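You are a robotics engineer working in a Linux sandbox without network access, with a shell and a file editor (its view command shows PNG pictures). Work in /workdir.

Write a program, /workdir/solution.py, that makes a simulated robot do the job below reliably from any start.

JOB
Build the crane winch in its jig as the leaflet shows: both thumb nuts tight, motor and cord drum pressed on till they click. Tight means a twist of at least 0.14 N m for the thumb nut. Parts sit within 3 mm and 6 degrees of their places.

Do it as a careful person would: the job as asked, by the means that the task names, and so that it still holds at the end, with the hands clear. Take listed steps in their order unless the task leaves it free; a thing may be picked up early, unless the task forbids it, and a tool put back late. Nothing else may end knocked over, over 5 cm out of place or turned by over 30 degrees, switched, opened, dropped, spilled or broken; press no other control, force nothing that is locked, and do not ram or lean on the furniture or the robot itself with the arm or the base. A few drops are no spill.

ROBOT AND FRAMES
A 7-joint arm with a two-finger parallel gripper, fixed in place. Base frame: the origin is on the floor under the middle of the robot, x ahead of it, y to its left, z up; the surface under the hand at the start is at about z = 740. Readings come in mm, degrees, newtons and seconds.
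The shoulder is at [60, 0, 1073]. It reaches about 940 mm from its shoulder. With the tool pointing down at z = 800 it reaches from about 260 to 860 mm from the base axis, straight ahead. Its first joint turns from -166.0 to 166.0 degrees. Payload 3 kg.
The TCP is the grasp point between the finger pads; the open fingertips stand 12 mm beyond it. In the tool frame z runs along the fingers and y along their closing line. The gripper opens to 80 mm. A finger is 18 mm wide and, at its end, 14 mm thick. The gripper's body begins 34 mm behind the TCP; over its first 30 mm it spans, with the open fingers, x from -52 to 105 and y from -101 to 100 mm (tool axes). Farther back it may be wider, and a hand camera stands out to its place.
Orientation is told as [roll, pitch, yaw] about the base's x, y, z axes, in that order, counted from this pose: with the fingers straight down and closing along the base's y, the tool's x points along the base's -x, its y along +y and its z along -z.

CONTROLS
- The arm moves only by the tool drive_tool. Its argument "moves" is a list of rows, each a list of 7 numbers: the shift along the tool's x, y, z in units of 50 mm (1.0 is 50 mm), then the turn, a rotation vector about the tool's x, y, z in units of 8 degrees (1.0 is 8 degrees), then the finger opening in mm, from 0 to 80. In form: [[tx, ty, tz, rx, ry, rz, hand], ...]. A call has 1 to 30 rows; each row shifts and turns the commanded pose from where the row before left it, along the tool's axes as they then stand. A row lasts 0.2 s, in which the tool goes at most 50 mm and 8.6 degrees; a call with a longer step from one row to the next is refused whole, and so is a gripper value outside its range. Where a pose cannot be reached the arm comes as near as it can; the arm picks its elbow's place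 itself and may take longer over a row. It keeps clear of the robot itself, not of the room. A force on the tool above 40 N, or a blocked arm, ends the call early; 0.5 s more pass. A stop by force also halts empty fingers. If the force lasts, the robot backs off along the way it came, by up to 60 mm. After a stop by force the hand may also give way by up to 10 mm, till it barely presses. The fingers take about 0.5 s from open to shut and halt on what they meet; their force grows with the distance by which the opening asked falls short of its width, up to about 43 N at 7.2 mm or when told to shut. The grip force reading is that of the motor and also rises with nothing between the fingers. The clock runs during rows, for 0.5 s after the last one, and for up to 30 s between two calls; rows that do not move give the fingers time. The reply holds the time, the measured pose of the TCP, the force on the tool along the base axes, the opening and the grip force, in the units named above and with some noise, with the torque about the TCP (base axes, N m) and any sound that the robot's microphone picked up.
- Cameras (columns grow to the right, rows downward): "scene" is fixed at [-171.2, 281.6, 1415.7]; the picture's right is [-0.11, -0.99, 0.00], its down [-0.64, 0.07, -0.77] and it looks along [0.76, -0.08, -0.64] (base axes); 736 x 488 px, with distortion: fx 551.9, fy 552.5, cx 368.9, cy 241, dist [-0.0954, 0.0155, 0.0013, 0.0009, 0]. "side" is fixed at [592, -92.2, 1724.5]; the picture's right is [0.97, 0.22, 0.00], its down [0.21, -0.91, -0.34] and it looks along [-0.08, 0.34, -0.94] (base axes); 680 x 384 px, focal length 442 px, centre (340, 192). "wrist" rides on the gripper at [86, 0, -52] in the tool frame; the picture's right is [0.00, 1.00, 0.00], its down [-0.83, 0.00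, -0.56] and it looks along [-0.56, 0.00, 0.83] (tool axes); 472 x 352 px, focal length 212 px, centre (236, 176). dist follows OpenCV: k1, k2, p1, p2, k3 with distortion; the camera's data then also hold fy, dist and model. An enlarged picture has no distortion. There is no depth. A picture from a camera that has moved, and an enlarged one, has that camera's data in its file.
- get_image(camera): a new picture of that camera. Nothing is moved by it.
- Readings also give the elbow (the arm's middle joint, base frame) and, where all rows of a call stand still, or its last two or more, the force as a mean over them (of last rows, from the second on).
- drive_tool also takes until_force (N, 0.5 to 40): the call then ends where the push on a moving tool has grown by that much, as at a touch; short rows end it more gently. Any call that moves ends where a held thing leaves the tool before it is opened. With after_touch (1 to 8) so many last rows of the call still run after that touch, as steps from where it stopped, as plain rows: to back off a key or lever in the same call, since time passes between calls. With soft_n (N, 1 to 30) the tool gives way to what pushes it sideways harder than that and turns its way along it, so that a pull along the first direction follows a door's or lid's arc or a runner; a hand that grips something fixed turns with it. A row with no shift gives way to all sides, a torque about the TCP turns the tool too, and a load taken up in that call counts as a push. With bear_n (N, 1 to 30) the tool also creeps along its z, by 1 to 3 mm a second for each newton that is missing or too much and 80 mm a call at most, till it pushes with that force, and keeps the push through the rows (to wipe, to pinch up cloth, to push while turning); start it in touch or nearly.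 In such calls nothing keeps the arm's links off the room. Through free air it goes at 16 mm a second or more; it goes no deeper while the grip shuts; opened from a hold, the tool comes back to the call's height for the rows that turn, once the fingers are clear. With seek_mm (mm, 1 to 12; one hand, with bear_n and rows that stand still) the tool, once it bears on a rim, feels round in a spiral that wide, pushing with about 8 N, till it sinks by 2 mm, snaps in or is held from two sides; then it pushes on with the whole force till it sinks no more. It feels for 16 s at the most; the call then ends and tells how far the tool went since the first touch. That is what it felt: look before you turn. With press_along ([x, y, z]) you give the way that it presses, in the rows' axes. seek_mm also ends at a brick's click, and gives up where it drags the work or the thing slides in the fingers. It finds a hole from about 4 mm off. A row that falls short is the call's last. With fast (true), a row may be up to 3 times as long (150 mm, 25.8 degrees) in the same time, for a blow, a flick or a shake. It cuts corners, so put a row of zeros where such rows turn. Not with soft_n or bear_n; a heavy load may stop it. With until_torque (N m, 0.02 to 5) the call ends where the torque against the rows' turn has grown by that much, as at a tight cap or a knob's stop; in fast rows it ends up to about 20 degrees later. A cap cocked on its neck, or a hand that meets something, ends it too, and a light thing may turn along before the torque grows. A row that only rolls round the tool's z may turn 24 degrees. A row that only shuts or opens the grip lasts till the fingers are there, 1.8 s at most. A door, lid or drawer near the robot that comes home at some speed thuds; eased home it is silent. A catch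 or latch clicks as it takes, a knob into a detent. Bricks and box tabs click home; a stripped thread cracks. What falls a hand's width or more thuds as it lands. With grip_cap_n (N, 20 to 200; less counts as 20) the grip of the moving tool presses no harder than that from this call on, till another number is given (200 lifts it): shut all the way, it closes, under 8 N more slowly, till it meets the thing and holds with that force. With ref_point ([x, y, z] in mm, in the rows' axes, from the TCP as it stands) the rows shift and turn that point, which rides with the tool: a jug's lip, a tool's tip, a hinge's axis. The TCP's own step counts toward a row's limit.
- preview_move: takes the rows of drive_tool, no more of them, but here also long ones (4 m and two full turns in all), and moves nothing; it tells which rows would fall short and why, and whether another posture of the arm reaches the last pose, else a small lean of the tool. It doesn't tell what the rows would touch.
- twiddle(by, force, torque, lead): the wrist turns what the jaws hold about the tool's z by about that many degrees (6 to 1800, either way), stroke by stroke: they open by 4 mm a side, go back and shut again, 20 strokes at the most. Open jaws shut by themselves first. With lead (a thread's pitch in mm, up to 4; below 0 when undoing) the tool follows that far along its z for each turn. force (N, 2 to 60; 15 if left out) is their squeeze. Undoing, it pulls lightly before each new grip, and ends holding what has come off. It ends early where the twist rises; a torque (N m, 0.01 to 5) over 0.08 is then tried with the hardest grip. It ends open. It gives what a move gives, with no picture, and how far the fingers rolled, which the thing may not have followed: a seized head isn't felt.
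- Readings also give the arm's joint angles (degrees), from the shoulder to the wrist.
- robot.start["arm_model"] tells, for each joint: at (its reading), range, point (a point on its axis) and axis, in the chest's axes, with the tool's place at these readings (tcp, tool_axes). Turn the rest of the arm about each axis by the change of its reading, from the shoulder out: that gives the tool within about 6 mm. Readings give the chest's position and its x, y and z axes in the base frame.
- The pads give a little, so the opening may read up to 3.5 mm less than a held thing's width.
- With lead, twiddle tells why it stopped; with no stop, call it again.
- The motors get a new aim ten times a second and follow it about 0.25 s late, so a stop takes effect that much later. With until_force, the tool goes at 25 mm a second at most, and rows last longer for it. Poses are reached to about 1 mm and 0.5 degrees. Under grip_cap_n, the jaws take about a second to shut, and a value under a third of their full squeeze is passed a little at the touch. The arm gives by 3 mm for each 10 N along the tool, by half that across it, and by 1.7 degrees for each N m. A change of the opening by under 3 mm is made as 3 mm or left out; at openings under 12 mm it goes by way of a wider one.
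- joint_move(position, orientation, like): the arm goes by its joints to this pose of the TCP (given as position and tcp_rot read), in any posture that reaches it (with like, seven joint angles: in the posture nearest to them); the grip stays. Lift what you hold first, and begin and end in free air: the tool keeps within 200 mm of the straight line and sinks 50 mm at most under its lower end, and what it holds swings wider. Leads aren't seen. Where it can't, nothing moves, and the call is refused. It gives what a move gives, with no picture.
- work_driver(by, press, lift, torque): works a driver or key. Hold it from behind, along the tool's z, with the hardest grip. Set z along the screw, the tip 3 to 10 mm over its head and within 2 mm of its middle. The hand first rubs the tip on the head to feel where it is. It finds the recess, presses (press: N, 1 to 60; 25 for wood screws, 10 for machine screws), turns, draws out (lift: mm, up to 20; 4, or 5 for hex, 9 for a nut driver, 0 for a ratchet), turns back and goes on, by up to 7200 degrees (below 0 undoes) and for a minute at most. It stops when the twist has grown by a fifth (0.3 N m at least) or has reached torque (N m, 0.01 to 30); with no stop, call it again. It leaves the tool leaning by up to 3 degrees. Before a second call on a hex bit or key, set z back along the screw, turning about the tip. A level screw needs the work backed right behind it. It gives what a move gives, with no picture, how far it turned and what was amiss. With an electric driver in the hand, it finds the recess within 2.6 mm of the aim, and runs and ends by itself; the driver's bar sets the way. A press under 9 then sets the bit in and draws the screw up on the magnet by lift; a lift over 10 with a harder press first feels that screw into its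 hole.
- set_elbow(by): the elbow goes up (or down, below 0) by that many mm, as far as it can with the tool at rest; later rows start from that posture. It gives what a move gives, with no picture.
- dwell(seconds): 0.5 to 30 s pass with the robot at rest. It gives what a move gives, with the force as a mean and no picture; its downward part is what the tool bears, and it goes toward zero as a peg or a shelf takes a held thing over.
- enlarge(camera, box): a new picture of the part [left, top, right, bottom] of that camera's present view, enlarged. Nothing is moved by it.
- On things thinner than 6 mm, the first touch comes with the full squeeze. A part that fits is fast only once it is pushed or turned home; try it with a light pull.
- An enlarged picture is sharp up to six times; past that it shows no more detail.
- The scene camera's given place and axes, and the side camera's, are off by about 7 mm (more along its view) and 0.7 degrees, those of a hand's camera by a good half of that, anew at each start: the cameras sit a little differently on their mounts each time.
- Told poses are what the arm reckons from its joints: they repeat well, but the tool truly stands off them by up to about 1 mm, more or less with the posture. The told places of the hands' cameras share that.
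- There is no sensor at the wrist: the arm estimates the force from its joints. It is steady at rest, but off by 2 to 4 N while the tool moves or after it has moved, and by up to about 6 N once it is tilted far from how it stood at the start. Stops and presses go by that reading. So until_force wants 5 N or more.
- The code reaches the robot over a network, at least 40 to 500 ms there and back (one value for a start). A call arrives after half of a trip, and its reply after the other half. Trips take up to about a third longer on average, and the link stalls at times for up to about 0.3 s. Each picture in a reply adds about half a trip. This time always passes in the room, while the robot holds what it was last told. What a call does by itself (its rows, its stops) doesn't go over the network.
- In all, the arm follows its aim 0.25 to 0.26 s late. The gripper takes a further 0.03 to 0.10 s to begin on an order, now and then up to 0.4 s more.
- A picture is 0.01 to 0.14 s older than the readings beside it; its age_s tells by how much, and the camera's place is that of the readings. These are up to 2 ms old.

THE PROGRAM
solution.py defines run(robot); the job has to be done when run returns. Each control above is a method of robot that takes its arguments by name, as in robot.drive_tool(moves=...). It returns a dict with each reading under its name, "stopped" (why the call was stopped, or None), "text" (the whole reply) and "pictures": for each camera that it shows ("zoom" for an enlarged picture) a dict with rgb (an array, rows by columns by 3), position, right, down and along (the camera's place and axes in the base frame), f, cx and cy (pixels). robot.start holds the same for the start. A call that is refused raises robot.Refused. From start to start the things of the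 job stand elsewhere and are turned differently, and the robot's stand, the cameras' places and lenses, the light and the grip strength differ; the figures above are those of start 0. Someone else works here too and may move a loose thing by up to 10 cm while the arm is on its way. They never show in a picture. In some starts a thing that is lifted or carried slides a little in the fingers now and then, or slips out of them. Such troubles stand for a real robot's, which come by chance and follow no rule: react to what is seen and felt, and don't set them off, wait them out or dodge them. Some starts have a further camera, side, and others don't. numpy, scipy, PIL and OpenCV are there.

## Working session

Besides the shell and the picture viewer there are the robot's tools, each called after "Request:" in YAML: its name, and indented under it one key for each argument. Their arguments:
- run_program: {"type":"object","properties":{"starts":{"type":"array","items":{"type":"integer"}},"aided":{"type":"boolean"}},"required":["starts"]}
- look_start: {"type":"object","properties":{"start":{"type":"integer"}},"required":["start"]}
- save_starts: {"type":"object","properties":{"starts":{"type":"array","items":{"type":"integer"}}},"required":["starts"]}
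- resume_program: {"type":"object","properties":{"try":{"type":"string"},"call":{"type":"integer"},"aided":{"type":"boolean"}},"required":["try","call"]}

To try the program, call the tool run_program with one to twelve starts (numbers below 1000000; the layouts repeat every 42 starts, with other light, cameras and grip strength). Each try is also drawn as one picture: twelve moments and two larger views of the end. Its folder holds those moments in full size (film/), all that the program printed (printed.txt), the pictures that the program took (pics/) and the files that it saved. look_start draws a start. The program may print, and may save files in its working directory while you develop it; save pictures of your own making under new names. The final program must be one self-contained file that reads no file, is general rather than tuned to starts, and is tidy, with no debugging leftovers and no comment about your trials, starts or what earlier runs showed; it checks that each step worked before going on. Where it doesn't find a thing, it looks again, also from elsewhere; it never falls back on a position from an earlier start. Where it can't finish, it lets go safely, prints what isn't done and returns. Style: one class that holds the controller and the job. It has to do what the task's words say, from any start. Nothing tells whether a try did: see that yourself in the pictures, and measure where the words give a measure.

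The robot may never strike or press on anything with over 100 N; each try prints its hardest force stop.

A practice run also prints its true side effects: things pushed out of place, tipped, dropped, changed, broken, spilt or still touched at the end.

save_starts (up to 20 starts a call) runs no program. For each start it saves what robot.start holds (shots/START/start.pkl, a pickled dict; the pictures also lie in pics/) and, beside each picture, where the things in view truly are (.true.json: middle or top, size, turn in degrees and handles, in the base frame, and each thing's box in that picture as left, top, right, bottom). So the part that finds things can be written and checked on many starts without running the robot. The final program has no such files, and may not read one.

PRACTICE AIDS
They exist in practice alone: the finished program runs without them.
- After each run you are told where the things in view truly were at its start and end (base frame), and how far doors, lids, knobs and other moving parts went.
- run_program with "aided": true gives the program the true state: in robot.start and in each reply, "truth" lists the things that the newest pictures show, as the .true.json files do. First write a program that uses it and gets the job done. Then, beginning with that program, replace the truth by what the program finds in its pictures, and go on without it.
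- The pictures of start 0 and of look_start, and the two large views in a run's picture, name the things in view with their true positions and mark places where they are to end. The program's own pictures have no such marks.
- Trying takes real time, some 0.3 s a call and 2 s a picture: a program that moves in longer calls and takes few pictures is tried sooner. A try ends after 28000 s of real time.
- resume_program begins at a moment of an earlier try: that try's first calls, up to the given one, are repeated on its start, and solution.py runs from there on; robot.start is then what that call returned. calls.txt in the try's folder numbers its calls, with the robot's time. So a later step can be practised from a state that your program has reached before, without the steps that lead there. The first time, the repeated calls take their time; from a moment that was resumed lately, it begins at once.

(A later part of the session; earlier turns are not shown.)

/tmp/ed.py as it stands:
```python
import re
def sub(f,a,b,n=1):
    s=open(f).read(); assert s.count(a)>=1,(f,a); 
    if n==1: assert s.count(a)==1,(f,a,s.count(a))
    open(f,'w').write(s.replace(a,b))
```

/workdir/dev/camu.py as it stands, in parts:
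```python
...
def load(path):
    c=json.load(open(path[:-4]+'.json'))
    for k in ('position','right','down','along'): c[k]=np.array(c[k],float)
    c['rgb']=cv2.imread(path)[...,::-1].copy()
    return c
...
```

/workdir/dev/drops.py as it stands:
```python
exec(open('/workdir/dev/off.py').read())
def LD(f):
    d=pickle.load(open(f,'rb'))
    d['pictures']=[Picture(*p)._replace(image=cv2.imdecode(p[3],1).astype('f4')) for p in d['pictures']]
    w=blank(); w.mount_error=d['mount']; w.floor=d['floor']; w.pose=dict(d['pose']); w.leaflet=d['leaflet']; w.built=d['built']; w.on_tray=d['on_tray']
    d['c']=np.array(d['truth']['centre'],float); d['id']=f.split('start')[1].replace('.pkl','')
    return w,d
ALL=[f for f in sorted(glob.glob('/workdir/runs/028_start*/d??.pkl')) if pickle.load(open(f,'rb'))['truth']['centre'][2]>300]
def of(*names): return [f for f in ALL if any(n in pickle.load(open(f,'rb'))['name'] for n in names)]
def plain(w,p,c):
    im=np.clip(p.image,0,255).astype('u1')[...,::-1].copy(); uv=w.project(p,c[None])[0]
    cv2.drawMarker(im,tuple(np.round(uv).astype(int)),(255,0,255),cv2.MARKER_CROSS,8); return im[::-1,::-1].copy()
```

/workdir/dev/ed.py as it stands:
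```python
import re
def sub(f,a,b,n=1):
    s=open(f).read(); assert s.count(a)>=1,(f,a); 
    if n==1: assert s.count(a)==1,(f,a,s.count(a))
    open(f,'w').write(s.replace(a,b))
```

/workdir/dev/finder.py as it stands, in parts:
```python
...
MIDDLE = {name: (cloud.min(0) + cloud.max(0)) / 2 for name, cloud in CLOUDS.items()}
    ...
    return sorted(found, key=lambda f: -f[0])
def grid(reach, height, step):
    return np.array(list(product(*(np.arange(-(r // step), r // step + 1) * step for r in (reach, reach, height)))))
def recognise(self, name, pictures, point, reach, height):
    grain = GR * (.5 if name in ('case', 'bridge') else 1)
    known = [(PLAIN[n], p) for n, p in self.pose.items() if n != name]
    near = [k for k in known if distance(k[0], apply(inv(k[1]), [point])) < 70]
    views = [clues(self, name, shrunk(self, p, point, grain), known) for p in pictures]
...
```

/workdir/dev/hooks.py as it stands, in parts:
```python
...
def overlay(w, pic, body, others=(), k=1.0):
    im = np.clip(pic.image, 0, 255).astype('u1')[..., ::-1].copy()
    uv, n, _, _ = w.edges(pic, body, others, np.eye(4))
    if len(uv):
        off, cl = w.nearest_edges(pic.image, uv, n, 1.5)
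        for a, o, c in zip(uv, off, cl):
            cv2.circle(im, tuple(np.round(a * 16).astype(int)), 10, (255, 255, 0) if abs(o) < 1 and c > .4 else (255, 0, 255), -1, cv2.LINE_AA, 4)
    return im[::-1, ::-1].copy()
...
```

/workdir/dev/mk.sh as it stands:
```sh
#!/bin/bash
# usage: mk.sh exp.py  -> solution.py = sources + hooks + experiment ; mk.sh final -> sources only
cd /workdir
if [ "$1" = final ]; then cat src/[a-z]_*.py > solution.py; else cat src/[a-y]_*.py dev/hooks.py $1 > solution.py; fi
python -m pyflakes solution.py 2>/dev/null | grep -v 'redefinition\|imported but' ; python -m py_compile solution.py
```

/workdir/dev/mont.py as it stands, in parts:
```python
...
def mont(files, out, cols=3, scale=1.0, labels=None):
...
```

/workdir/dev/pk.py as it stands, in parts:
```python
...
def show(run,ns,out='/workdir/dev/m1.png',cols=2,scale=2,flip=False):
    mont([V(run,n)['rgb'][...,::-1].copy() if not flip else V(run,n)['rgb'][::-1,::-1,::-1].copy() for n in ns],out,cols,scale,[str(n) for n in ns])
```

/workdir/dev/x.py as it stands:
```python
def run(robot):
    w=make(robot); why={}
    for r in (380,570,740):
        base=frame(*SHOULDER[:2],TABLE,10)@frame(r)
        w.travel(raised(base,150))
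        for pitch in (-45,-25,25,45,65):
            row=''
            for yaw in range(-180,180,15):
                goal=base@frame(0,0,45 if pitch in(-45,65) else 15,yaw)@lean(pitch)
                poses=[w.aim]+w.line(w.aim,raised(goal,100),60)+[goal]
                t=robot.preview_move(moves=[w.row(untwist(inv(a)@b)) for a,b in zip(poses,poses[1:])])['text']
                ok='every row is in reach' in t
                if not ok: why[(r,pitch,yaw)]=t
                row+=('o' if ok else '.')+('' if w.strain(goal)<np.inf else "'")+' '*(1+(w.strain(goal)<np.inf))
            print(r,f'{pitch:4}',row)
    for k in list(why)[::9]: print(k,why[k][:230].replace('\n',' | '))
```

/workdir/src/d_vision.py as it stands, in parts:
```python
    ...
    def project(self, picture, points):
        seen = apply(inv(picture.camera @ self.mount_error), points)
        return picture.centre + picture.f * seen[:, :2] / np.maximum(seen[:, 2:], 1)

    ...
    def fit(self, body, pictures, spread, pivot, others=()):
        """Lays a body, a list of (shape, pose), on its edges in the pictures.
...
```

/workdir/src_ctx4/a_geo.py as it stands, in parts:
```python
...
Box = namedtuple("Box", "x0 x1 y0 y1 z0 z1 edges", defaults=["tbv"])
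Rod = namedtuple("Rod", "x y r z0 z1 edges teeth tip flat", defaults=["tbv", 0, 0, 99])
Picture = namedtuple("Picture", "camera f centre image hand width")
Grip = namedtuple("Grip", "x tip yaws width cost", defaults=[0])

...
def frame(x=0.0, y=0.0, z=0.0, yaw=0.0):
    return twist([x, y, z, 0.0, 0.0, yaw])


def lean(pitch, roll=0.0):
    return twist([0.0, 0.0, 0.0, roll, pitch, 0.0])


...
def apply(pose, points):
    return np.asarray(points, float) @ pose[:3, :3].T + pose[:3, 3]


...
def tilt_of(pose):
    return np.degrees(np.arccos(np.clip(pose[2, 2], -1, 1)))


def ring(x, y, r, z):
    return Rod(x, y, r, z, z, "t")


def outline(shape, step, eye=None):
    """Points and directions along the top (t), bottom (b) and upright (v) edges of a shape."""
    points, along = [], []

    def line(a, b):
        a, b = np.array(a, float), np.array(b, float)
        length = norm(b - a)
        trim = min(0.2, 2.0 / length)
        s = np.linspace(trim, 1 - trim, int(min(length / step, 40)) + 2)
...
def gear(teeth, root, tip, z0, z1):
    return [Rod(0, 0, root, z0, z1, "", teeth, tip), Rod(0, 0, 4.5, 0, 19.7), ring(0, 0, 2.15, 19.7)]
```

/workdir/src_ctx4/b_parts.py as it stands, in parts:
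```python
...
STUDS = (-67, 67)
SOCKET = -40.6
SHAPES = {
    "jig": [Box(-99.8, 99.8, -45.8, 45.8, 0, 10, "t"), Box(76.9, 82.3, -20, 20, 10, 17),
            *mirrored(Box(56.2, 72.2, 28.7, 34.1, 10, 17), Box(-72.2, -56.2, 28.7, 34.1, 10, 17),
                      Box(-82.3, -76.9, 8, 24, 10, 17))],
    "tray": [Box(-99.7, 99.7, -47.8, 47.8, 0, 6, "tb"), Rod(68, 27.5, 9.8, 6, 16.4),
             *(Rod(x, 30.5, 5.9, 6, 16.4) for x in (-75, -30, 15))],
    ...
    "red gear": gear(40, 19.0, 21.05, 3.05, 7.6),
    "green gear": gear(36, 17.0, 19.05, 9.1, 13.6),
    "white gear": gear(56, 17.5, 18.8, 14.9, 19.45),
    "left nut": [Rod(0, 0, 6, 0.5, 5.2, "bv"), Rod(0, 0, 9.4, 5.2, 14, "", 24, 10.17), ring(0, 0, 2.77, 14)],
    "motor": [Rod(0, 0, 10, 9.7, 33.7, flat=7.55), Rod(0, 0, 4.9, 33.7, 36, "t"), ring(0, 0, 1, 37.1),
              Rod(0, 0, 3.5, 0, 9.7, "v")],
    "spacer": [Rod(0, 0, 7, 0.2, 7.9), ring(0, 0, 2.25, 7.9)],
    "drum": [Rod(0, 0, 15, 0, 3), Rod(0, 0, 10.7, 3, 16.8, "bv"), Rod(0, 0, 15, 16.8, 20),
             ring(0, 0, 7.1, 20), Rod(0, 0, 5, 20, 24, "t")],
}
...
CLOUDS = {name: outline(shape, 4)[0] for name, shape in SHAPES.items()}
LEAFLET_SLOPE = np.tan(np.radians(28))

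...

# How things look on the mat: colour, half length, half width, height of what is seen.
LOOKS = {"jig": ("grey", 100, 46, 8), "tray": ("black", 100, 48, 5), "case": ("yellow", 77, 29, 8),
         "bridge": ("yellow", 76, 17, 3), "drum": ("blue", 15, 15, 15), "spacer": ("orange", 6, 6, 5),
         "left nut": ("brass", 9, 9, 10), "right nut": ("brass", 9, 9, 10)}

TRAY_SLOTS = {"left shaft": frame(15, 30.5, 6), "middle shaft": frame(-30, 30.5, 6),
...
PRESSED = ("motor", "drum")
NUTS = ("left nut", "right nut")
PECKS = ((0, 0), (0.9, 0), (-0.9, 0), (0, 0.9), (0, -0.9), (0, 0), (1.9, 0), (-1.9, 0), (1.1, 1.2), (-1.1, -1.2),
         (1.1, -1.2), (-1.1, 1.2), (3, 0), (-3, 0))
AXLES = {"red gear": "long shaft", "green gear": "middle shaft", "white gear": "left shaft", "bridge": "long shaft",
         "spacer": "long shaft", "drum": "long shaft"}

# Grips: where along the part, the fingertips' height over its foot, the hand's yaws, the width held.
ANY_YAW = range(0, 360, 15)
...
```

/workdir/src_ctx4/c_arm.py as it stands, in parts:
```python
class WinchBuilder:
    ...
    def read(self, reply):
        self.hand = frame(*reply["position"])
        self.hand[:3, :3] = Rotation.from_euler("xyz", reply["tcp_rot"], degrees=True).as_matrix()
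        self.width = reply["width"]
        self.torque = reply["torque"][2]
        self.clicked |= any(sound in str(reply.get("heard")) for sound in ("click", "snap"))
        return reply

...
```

Request:
run_program:
  starts: [7]
  aided: true

```text
start 7: the program crashed; ended at 5 s after 3 calls; force stops 0; side effects: none; picture: runs/029_start7/film.png
truly, at the start (base frame, mm): winch case middle [85.0, 537.0, 763.0], turned -27.0 degrees; long shaft middle [493.0, 589.0, 775.0], turned -168.0 degrees; short shaft middle [537.0, 598.0, 763.0], turned -168.0 degrees; short shaft middle [581.0, 608.0, 763.0], turned -168.0 degrees; red gear middle [577.0, 556.0, 756.0], turned -168.0 degrees; green gear middle [641.0, 569.0, 756.0], turned -168.0 degrees; white gear middle [514.0, 542.0, 756.0], turned -168.0 degrees; bridge plate middle [91.0, 356.0, 746.0], turned 17.0 degrees; spacer middle [261.0, 286.0, 744.0], turned 25.0 degrees; thumb nut middle [397.0, 415.0, 747.0], turned -114.0 degrees; thumb nut middle [387.0, 294.0, 747.0], turned -129.0 degrees; winch motor middle [634.0, 616.0, 766.0], turned 12.0 degrees; cord drum middle [303.0, 378.0, 752.0], turned -99.0 degrees; centre column middle [-200.0, 517.0, 801.0], turned 0.0 degrees; top knob middle [-215.0, 362.0, 755.0], turned 0.0 degrees; collar middle [-205.0, 432.0, 744.0], turned 180.0 degrees
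truly, at the end (base frame, mm): winch case middle [85.0, 537.0, 763.0], turned -27.0 degrees; long shaft middle [493.0, 589.0, 775.0], turned -168.0 degrees; short shaft middle [537.0, 598.0, 763.0], turned -168.0 degrees; short shaft middle [581.0, 608.0, 763.0], turned -168.0 degrees; red gear middle [577.0, 556.0, 756.0], turned -168.0 degrees; green gear middle [641.0, 569.0, 756.0], turned -168.0 degrees; white gear middle [514.0, 542.0, 756.0], turned -168.0 degrees; bridge plate middle [91.0, 356.0, 746.0], turned 17.0 degrees; spacer middle [261.0, 286.0, 744.0], turned 25.0 degrees; thumb nut middle [397.0, 415.0, 747.0], turned -114.0 degrees; thumb nut middle [387.0, 294.0, 747.0], turned -129.0 degrees; winch motor middle [634.0, 616.0, 766.0], turned 12.0 degrees; cord drum middle [303.0, 378.0, 752.0], turned -99.0 degrees
Traceback (most recent call last):
  File "solution.py", line 1151, in run
    t=robot.preview_move(moves=[w.row(untwist(inv(a)@b)) for a,b in zip(poses,poses[1:])])['text']
      ~~~~~~~~~~~~~~~~~~^^^^^^^^^^^^^^^^^^^^^^^^^^^^^^^^^^^^^^^^^^^^^^^^^^^^^^^^^^^^^^^^^^
Refused: the rows must be a list of 1 to 30 entries
```

```bash
cd /workdir && sed -i 's/poses=\[w.aim\]+w.line(w.aim,raised(goal,100),60)+\[goal\]/poses=[w.aim]+w.line(w.aim,raised(goal,100),60)[::-3][::-1]+[goal]/' dev/x.py && dev/mk.sh dev/x.py
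```

```text
(no output)
```

Request:
run_program:
  starts: [7]
  aided: true

```text
start 7: the program ran to its end; ended at 46 s after 363 calls; force stops 0; side effects: none; picture: runs/030_start7/film.png
truly, at the start (base frame, mm): winch case middle [85.0, 537.0, 763.0], turned -27.0 degrees; long shaft middle [493.0, 589.0, 775.0], turned -168.0 degrees; short shaft middle [537.0, 598.0, 763.0], turned -168.0 degrees; short shaft middle [581.0, 608.0, 763.0], turned -168.0 degrees; red gear middle [577.0, 556.0, 756.0], turned -168.0 degrees; green gear middle [641.0, 569.0, 756.0], turned -168.0 degrees; white gear middle [514.0, 542.0, 756.0], turned -168.0 degrees; bridge plate middle [91.0, 356.0, 746.0], turned 17.0 degrees; spacer middle [261.0, 286.0, 744.0], turned 25.0 degrees; thumb nut middle [397.0, 415.0, 747.0], turned -114.0 degrees; thumb nut middle [387.0, 294.0, 747.0], turned -129.0 degrees; winch motor middle [634.0, 616.0, 766.0], turned 12.0 degrees; cord drum middle [303.0, 378.0, 752.0], turned -99.0 degrees; centre column middle [-200.0, 517.0, 801.0], turned 0.0 degrees; top knob middle [-215.0, 362.0, 755.0], turned 0.0 degrees; collar middle [-205.0, 432.0, 744.0], turned 180.0 degrees
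truly, at the end (base frame, mm): winch case middle [85.0, 537.0, 763.0], turned -27.0 degrees; long shaft middle [493.0, 589.0, 775.0], turned -168.0 degrees; short shaft middle [537.0, 598.0, 763.0], turned -168.0 degrees; short shaft middle [581.0, 608.0, 763.0], turned -168.0 degrees; red gear middle [577.0, 556.0, 756.0], turned -168.0 degrees; green gear middle [641.0, 569.0, 756.0], turned -168.0 degrees; white gear middle [514.0, 542.0, 756.0], turned -168.0 degrees; bridge plate middle [91.0, 356.0, 746.0], turned 17.0 degrees; spacer middle [261.0, 286.0, 744.0], turned 25.0 degrees; thumb nut middle [397.0, 415.0, 747.0], turned -114.0 degrees; thumb nut middle [387.0, 294.0, 747.0], turned -129.0 degrees; winch motor middle [634.0, 616.0, 766.0], turned 12.0 degrees; cord drum middle [303.0, 378.0, 752.0], turned -99.0 degrees
 o' o' o  o  o  o  o  o  o  o  o  o  o  o  o  o  o  o  o  o  
380   45 .  o' o' o' o' o' o  o  o  o  o  o  o  o  o  o  o  o  o  o  o  o  o  o  
380   65 .' .' .' .' o' o' o  o  o  o  o  o  o  o  o  o  o  o  o  o  o  o  o  o' 
570  -45 o  o' o' o' o' o' o  o  o  o  o  o  o  o  o  o  o  o  o  o  o  o  o  o  
570  -25 o  o' o' o' o' o' o  o  o  o  o  o  o  o  o  o  o  o  o  o  o  o  o  o  
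570   25 o  o' o' o' o' o' o  o  o  o  o  o  o  o  o  o  o  o  o  o  o  o  o  o  
570   45 o  o' o' o' o' o' o  o  o  o  o  o  o  o  o  o  o  o  o  o  o  o  o  o  
570   65 .  .' o' o' o' o' o  o  o  o  o  .' .' .' o  o  o  o  o  o  o  o  o  o  
740  -45 .' .' .' .' .' o' o  o  o  o  o  o  o  o  o  o  o  o  o  o' .' .' .' .' 
740  -25 .' .' .' .' o' o' o  o  o  o  o  o  o  o  o  o  o  o  o  o  o' .' .' .' 
740   25 o  o' o' o' o' o' o  o  o' .' .' .' .' .' .' .' o' o  o  o  o  o  o  o  
740   45 o  o' o' o' o' o' o  .' .' .' .' .' .' .' .' .' .' .' o  o  o  o  o  o  
740   65 .  o' o' .' o' .' .  .' .' .' .' .' .' .' .' .' .' .' .  .  o  o  o  o  
(380, -45, -30) would fall short: row 5 (row 5: joint 4, 6 at its end (1 is at the shoulder); short by 76.0 mm and 1.0 degrees; another posture of the arm reaches the last pose)
(570, 65, -15) would fall short: row 5 (row 5: the arm is stretched; short by 13.0 mm and 0.0 degrees; no clear posture reaches the last pose from here; it does with the tool turned by [7.0, -22.0, -19.0] degrees about the base axes)
(740, -45, 135) would fall short: row 8, 9 (row 8: the arm is stretched; short by 2.0 mm and 21.0 degrees; no clear posture reaches the last pose from here)
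(740, -25, 165) would fall short: row 8, 9 (row 8: the arm is stretched; short by 5.0 mm and 21.0 degrees; no clear posture reaches the last pose from here; it does with the tool turned by [17.0, -23.0, -9.0] degrees about the base axes)
(740, 45, -60) would fall short: row 3, 4, 5, 6 (row 3: the arm is stretched; short by 5.0 mm and 10.0 degrees; no clear posture reaches the last pose from here; it does with the tool turned by [-7.0, -25.0, -15.0] degrees about the base axes)
(740, 45, 75) would fall short: row 3, 4, 5, 6 (row 3: the arm is stretched; short by 4.0 mm and 9.0 degrees; no clear posture reaches the last pose from here; it does with the tool turned by [-2.0, -21.0, 21.0] degrees about the base axes)
(740, 65, -15) would fall short: row 2, 3, 4, 5 (row 2: the arm is stretched; short by 1.0 mm and 12.0 degrees; no clear posture reaches the last pose from here)
```

```bash
cd /workdir && head -5 runs/030_start7/printed.txt; python - <<'E'
import pickle,numpy as np
s=pickle.load(open('shots/7/start.pkl','rb'))
m=s['arm_model']
print(m if not isinstance(m,dict) else {k:v for k,v in m.items()})
E
```

```text
380  -45 o  o' o' o' o' o' o  o  o  o  .  o  .  o  o  o  o  o  o  o  o  o  o  o  
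380  -25 o  o' o' o' o' o' o  o  o  o  o  o  o  o  o  o  o  o  o  o  o  o  o  o  
380   25 o  o' o' o' o' o' o  o  o  o  o  o  o  o  o  o  o  o  o  o  o  o  o  o  
380   45 .  o' o' o' o' o' o  o  o  o  o  o  o  o  o  o  o  o  o  o  o  o  o  o  
380   65 .' .' .' .' o' o' o  o  o  o  o  o  o  o  o  o  o  o  o  o  o  o  o  o' 
{'at': [72.69, -27.63, 31.92, 151.53, 17.64, 53.67, 90.92], 'range': [[-164.0, 164.0], [-99.0, 99.0], [-164.0, 164.0], [6.0, 174.0], [-164.0, 164.0], [-33.0, 179.0], [-209.0, 119.0]], 'point': [[60.0, 0.0, 0.0], [60.0, 0.0, 0.0], [16.4, -139.9, 280.0], [-6.8, -67.7, 312.4], [-37.5, 288.0, 148.8], [-37.5, 288.0, 148.8], [-38.8, 376.2, 41.9]], 'axis': [[0.0, 0.0, 1.0], [-0.9547, 0.2976, 0.0], [-0.138, -0.4427, 0.886], [-0.9497, -0.1947, -0.2452], [-0.0127, 0.8064, -0.5913], [-0.9999, -0.0164, -0.0009], [0.0009, 0.0014, -1.0]], 'slides': [False, False, False, False, False, False, False], 'tcp': [-38.7, 376.3, -58.1], 'tool_axes': [[-1.0, -0.0004, -0.0009], [-0.0004, 1.0, 0.0014], [0.0009, 0.0014, -1.0]]}
```

```bash
cd /workdir && cat > /tmp/t3.py <<'E'
exec(open('/workdir/dev/drops.py').read()); exec(open('/workdir/dev/finder.py').read())
cases=[];show=[]
for s in ('8','1','5','14','2'):
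    w,d=LD(f'/workdir/runs/028_start{s}/d10.pkl'); c=d['c']; z=w.floor[2,3]
    sc,P=recognise(w,'motor',d['pictures'][1:],np.r_[c[:2],z+20],6,14)[0]
    m,q=w.fit([(SHAPES['motor'],P)],d['pictures'][1:],(1,1,1,3,3,10),P@frame(z=20)); P=m@P
    print(s,round(sc,2),round(q,2),np.round(apply(P,MIDDLE['motor'])-c,1),round(tilt_of(P),1))
    for p in d['pictures'][1:]:
        im=overlay(w,p,[(SHAPES['motor'],P)],[],2)[::-1,::-1].copy()
        for y in (-7.55,7.55): cv2.drawMarker(im,tuple(np.int32(w.project(p,apply(P,[[0,y,24]]))[0]*2+.5)),(0,255,255),cv2.MARKER_CROSS,10)
        u=np.int32(w.project(p,c[None])[0]*2); show.append(im[max(u[1]-170,0):u[1]+170,u[0]-190:u[0]+190])
mont(show,'/tmp/m.png',4,1)
E
python /tmp/t3.py
```

```text
8 0.3 0.41 [ 0.7 -1.   2.2] 79.7
1 0.32 0.38 [0.1 0.8 1.1] 87.8
5 0.36 0.47 [ 0.3  0.9 -1.1] 87.5
14 0.17 0.62 [0.2 0.6 0.1] 108.3
2 0.27 0.56 [ 0.3  0.5 -0.2] 90.5
```

View /tmp/m.png

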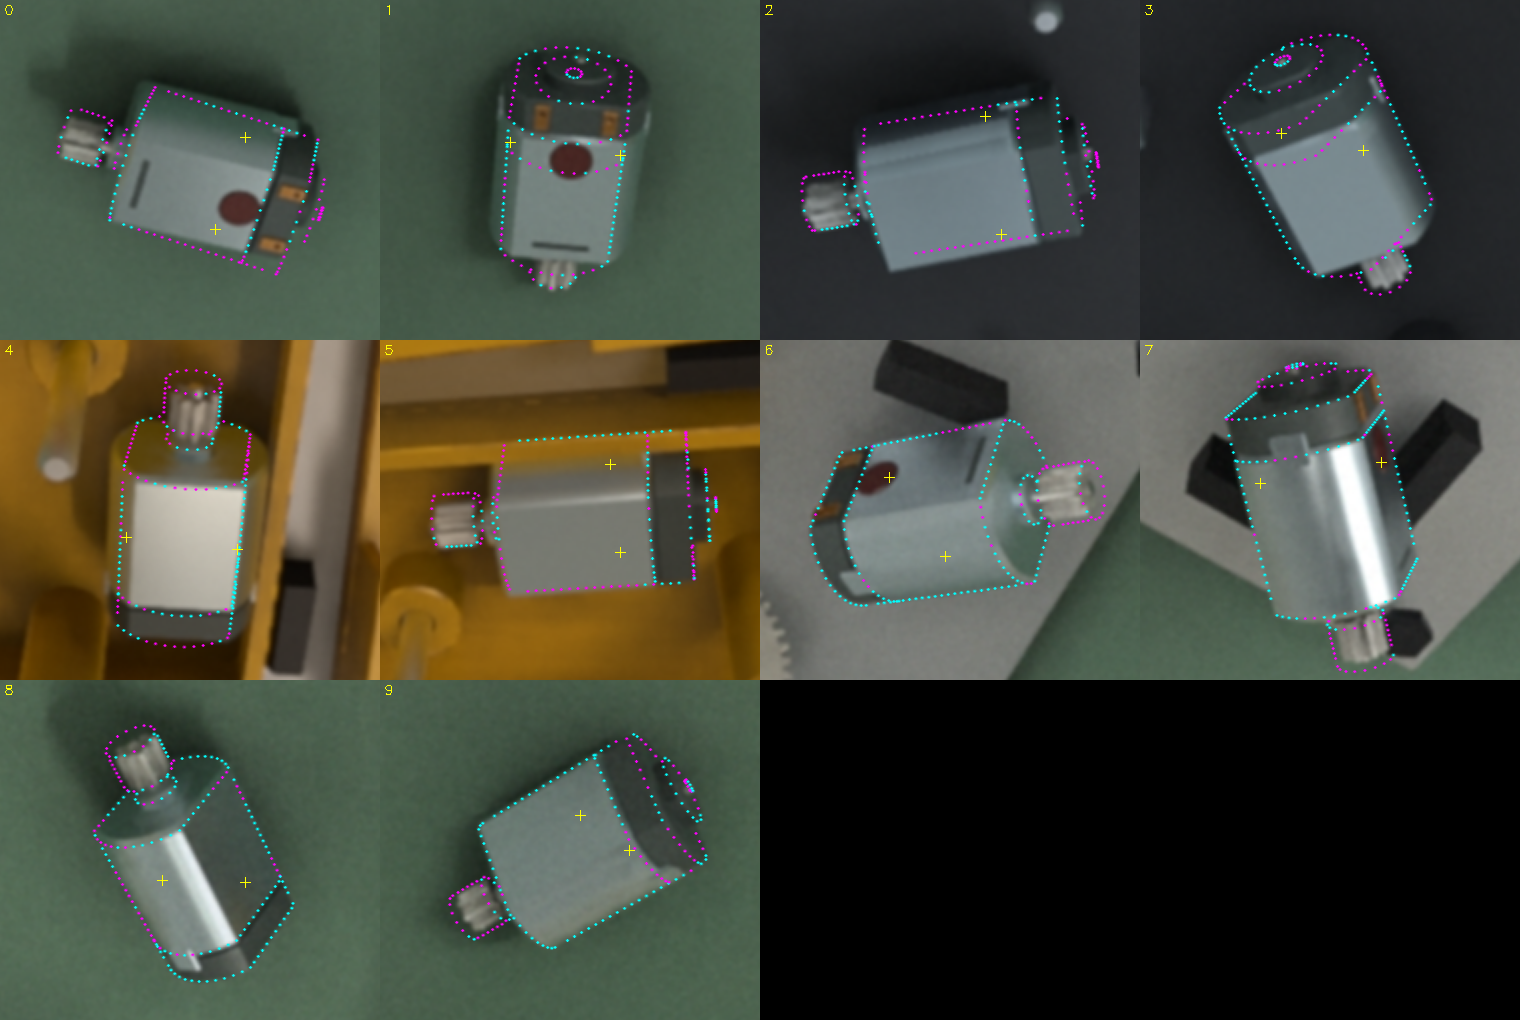

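```bash
cd /workdir && python - <<'E'
exec(open('/workdir/dev/ed.py').read())
f='src/a_geo.py'
sub(f,'Grip = namedtuple("Grip", "x tip yaws width cost", defaults=[0])','Grip = namedtuple("Grip", "x z yaws width cost", defaults=[0])')
sub(f,'''def ring(x, y, r, z):''','''def grid(reach, height, step):
    """The points of a block about the origin."""
    return np.array(list(product(*(np.arange(-(r // step), r // step + 1) * step for r in (reach, reach, height)))))


def ring(x, y, r, z):''')
sub(f,'''Rod(0, 0, 4.5, 0, 19.7), ring(0, 0, 2.15, 19.7)]''','''Rod(0, 0, 4.5, 0, 19.7), *bore(2.15, 0, 19.7)]''')
sub(f,'''def outline(shape''','''def bore(r, z0, z1):
    return [ring(0, 0, r, z0), ring(0, 0, r, z1)]


def outline(shape''')
f='src/b_parts.py'
sub(f,'''gear(36, 17.0, 19.05, 9.1, 13.6),''','''gear(36, 17.0, 19.05, 9.1, 13.6) + [Rod(0, 0, 6.2, 2.6, 9.1, "bv")],''')
sub(f,'''gear(56, 17.5, 18.8, 14.9, 19.45),''','''gear(56, 17.5, 18.8, 14.9, 19.45) + [Rod(0, 0, 6.2, 8.6, 14.9, "bv")],''')
sub(f,'''24, 10.17), ring(0, 0, 2.77, 14)],''','''24, 10.17), *bore(2.77, 0.5, 14)],''')
sub(f,'''    "motor": [Rod(0, 0, 10, 9.7, 33.7, flat=7.55), Rod(0, 0, 4.9, 33.7, 36, "t"), ring(0, 0, 1, 37.1),
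              Rod(0, 0, 3.5, 0, 9.7, "v")],
    "spacer": [Rod(0, 0, 7, 0.2, 7.9), ring(0, 0, 2.25, 7.9)],''','''    "motor": [Rod(0, 0, 10, 9.7, 28.7, flat=7.55), Rod(0, 0, 10, 28.7, 33.7, "tv", flat=7.55),
              Box(-6.55, 6.55, -7.55, 7.55, 9.7, 28.7, "v"), Rod(0, 0, 4.9, 33.7, 36, "t"), ring(0, 0, 1, 37.1),
              Rod(0, 0, 3, 0.4, 5.6), Rod(0, 0, 3, 8, 9.7, "b")],
    "spacer": [Rod(0, 0, 7, 0.2, 7.9), *bore(2.25, 0.2, 7.9)],''')
sub(f,'''ring(0, 0, 7.1, 20), Rod(0, 0, 5, 20, 24, "t")],''','''ring(0, 0, 7.1, 20), Rod(0, 0, 5, 20, 24, "t"), ring(0, 0, 2.1, 0)],''')
sub(f,'''LEAFLET_SLOPE =''','''MIDDLES = {name: (cloud.min(0) + cloud.max(0)) / 2 for name, cloud in CLOUDS.items()}
TOOTHLESS = {name: [Rod(s.x, s.y, (s.r + s.tip) / 2, s.z0, s.z1) if getattr(s, "teeth", 0) else s for s in shape]
             for name, shape in SHAPES.items()}
MOTOR_DOT = np.array([0, -7.55, 24.7])
LEAFLET_SLOPE =''')
sub(f,'''# How things look on the mat: colour, half length, half width, height of what is seen.
LOOKS = {"jig": ("grey", 100, 46, 8), "tray": ("black", 100, 48, 5), "case": ("yellow", 77, 29, 8),
         "bridge": ("yellow", 76, 17, 3), "drum": ("blue", 15, 15, 15), "spacer": ("orange", 6, 6, 5),
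         "left nut": ("brass", 9, 9, 10), "right nut": ("brass", 9, 9, 10)}
''','''PAINT = {"tray": "black", "case": "yellow", "bridge": "yellow", "red gear": "red", "green gear": "green",
         "left nut": "brass", "right nut": "brass", "spacer": "orange", "drum": "blue"}

# How things look on the mat: half length, half width, height of what is seen.
LOOKS = {"jig": (100, 46, 8), "tray": (100, 48, 5), "case": (77, 29, 8), "bridge": (76, 17, 3),
         "drum": (15, 15, 15), "spacer": (6, 6, 5), "left nut": (9, 9, 10), "right nut": (9, 9, 10)}
''')
sub(f,'''NUTS = ("left nut", "right nut")
''','''NUTS = ("left nut", "right nut")
SHAFTS = ("left shaft", "middle shaft", "long shaft")
PLATES = ("case", "bridge")
REVERSIBLE = (*SHAFTS, "spacer")
SLENDER = (*SHAFTS, "motor")
''')
s=open(f).read()
s+='''
# Grips for a part that has tumbled, with the height of the point that the pads take.
TUMBLED_GRIPS = {"case": [Grip(0, 10, (0, 180), 56), *(Grip(x, 27, ANY_YAW, 11.2, 8) for x in STUDS)],
                 "left shaft": [Grip(0, 28, ANY_YAW, 4), Grip(0, 18, ANY_YAW, 4, 8)],
                 "long shaft": [Grip(0, 46, ANY_YAW, 4), Grip(0, 29, ANY_YAW, 4, 8)],
                 "red gear": [Grip(0, 5.3, ANY_YAW, 41)], "green gear": [Grip(0, 11.3, ANY_YAW, 37)],
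                 "white gear": [Grip(0, 17.2, ANY_YAW, 37)],
                 "bridge": [Grip(-7, 10, (0, 180), 34.2), Grip(SOCKET, 11, (90, 270), 25, 8)],
                 "left nut": [Grip(0, 9.6, ANY_YAW, 19.7)],
                 "motor": [Grip(0, 29, (0, 180), 15.2), Grip(0, 29, (90, 270), 20, 4)],
                 "spacer": [Grip(0, 4, ANY_YAW, 14)], "drum": [Grip(0, 10, ANY_YAW, 30)]}
TUMBLED_GRIPS.update({"middle shaft": TUMBLED_GRIPS["left shaft"], "right nut": TUMBLED_GRIPS["left nut"]})
# How far the hand may pitch with its fingertips at the table.
PITCH_RANGE = (-25.5, 45.5)


def attitudes(name):
    """The ways in which a dropped part may have come to rest."""
    if name in PLATES:
        tilts = ((0, 0), (9, 0), (-9, 0), (0, 17), (0, -17))
        return [frame(yaw=yaw) @ lean(*tilt) for yaw in range(0, 360, 5) for tilt in tilts]
    step = 9 if name in SHAFTS else 15
    return [frame(yaw=yaw) @ lean(tilt) @ frame(yaw=spin)
            for tilt in range(0, 91 if name in REVERSIBLE else 181, step)
            for yaw in np.linspace(0, 360, int(360 * np.sin(np.radians(tilt)) / step) + 1, endpoint=False)
            for spin in (range(0, 180, 45) if name == "motor" else [0])]


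'''
open(f,'w').write(s.replace('8)]}\n\n\n\n# Grips for','8)]}\n\n# Grips for'))
E
sed -n '/^GRIPS/,/^# Grips for a part/p' src/b_parts.py | cat -A | tail -6 | cut -c1-80; head -3 src/c_arm.py; tail -3 src/a_geo.py | cat -A | cut -c1-60
```

```text
         "left nut": [Grip(0, 2, ANY_YAW, 19.7)], "right nut": [Grip(0, 2, ANY_Y
         "motor": [Grip(0, 21, (0, 180), 15.2)], "spacer": [Grip(0, 1.5, ANY_YAW
         "drum": [Grip(0, 2, ANY_YAW, 30)]}$
$
$
# Grips for a part that has tumbled, with the height of the point that the pads 
class WinchBuilder:
    def __init__(self, robot):
        self.robot = robot
    return [Rod(0, 0, root, z0, z1, "", teeth, tip), Rod(0, 
$
$
```

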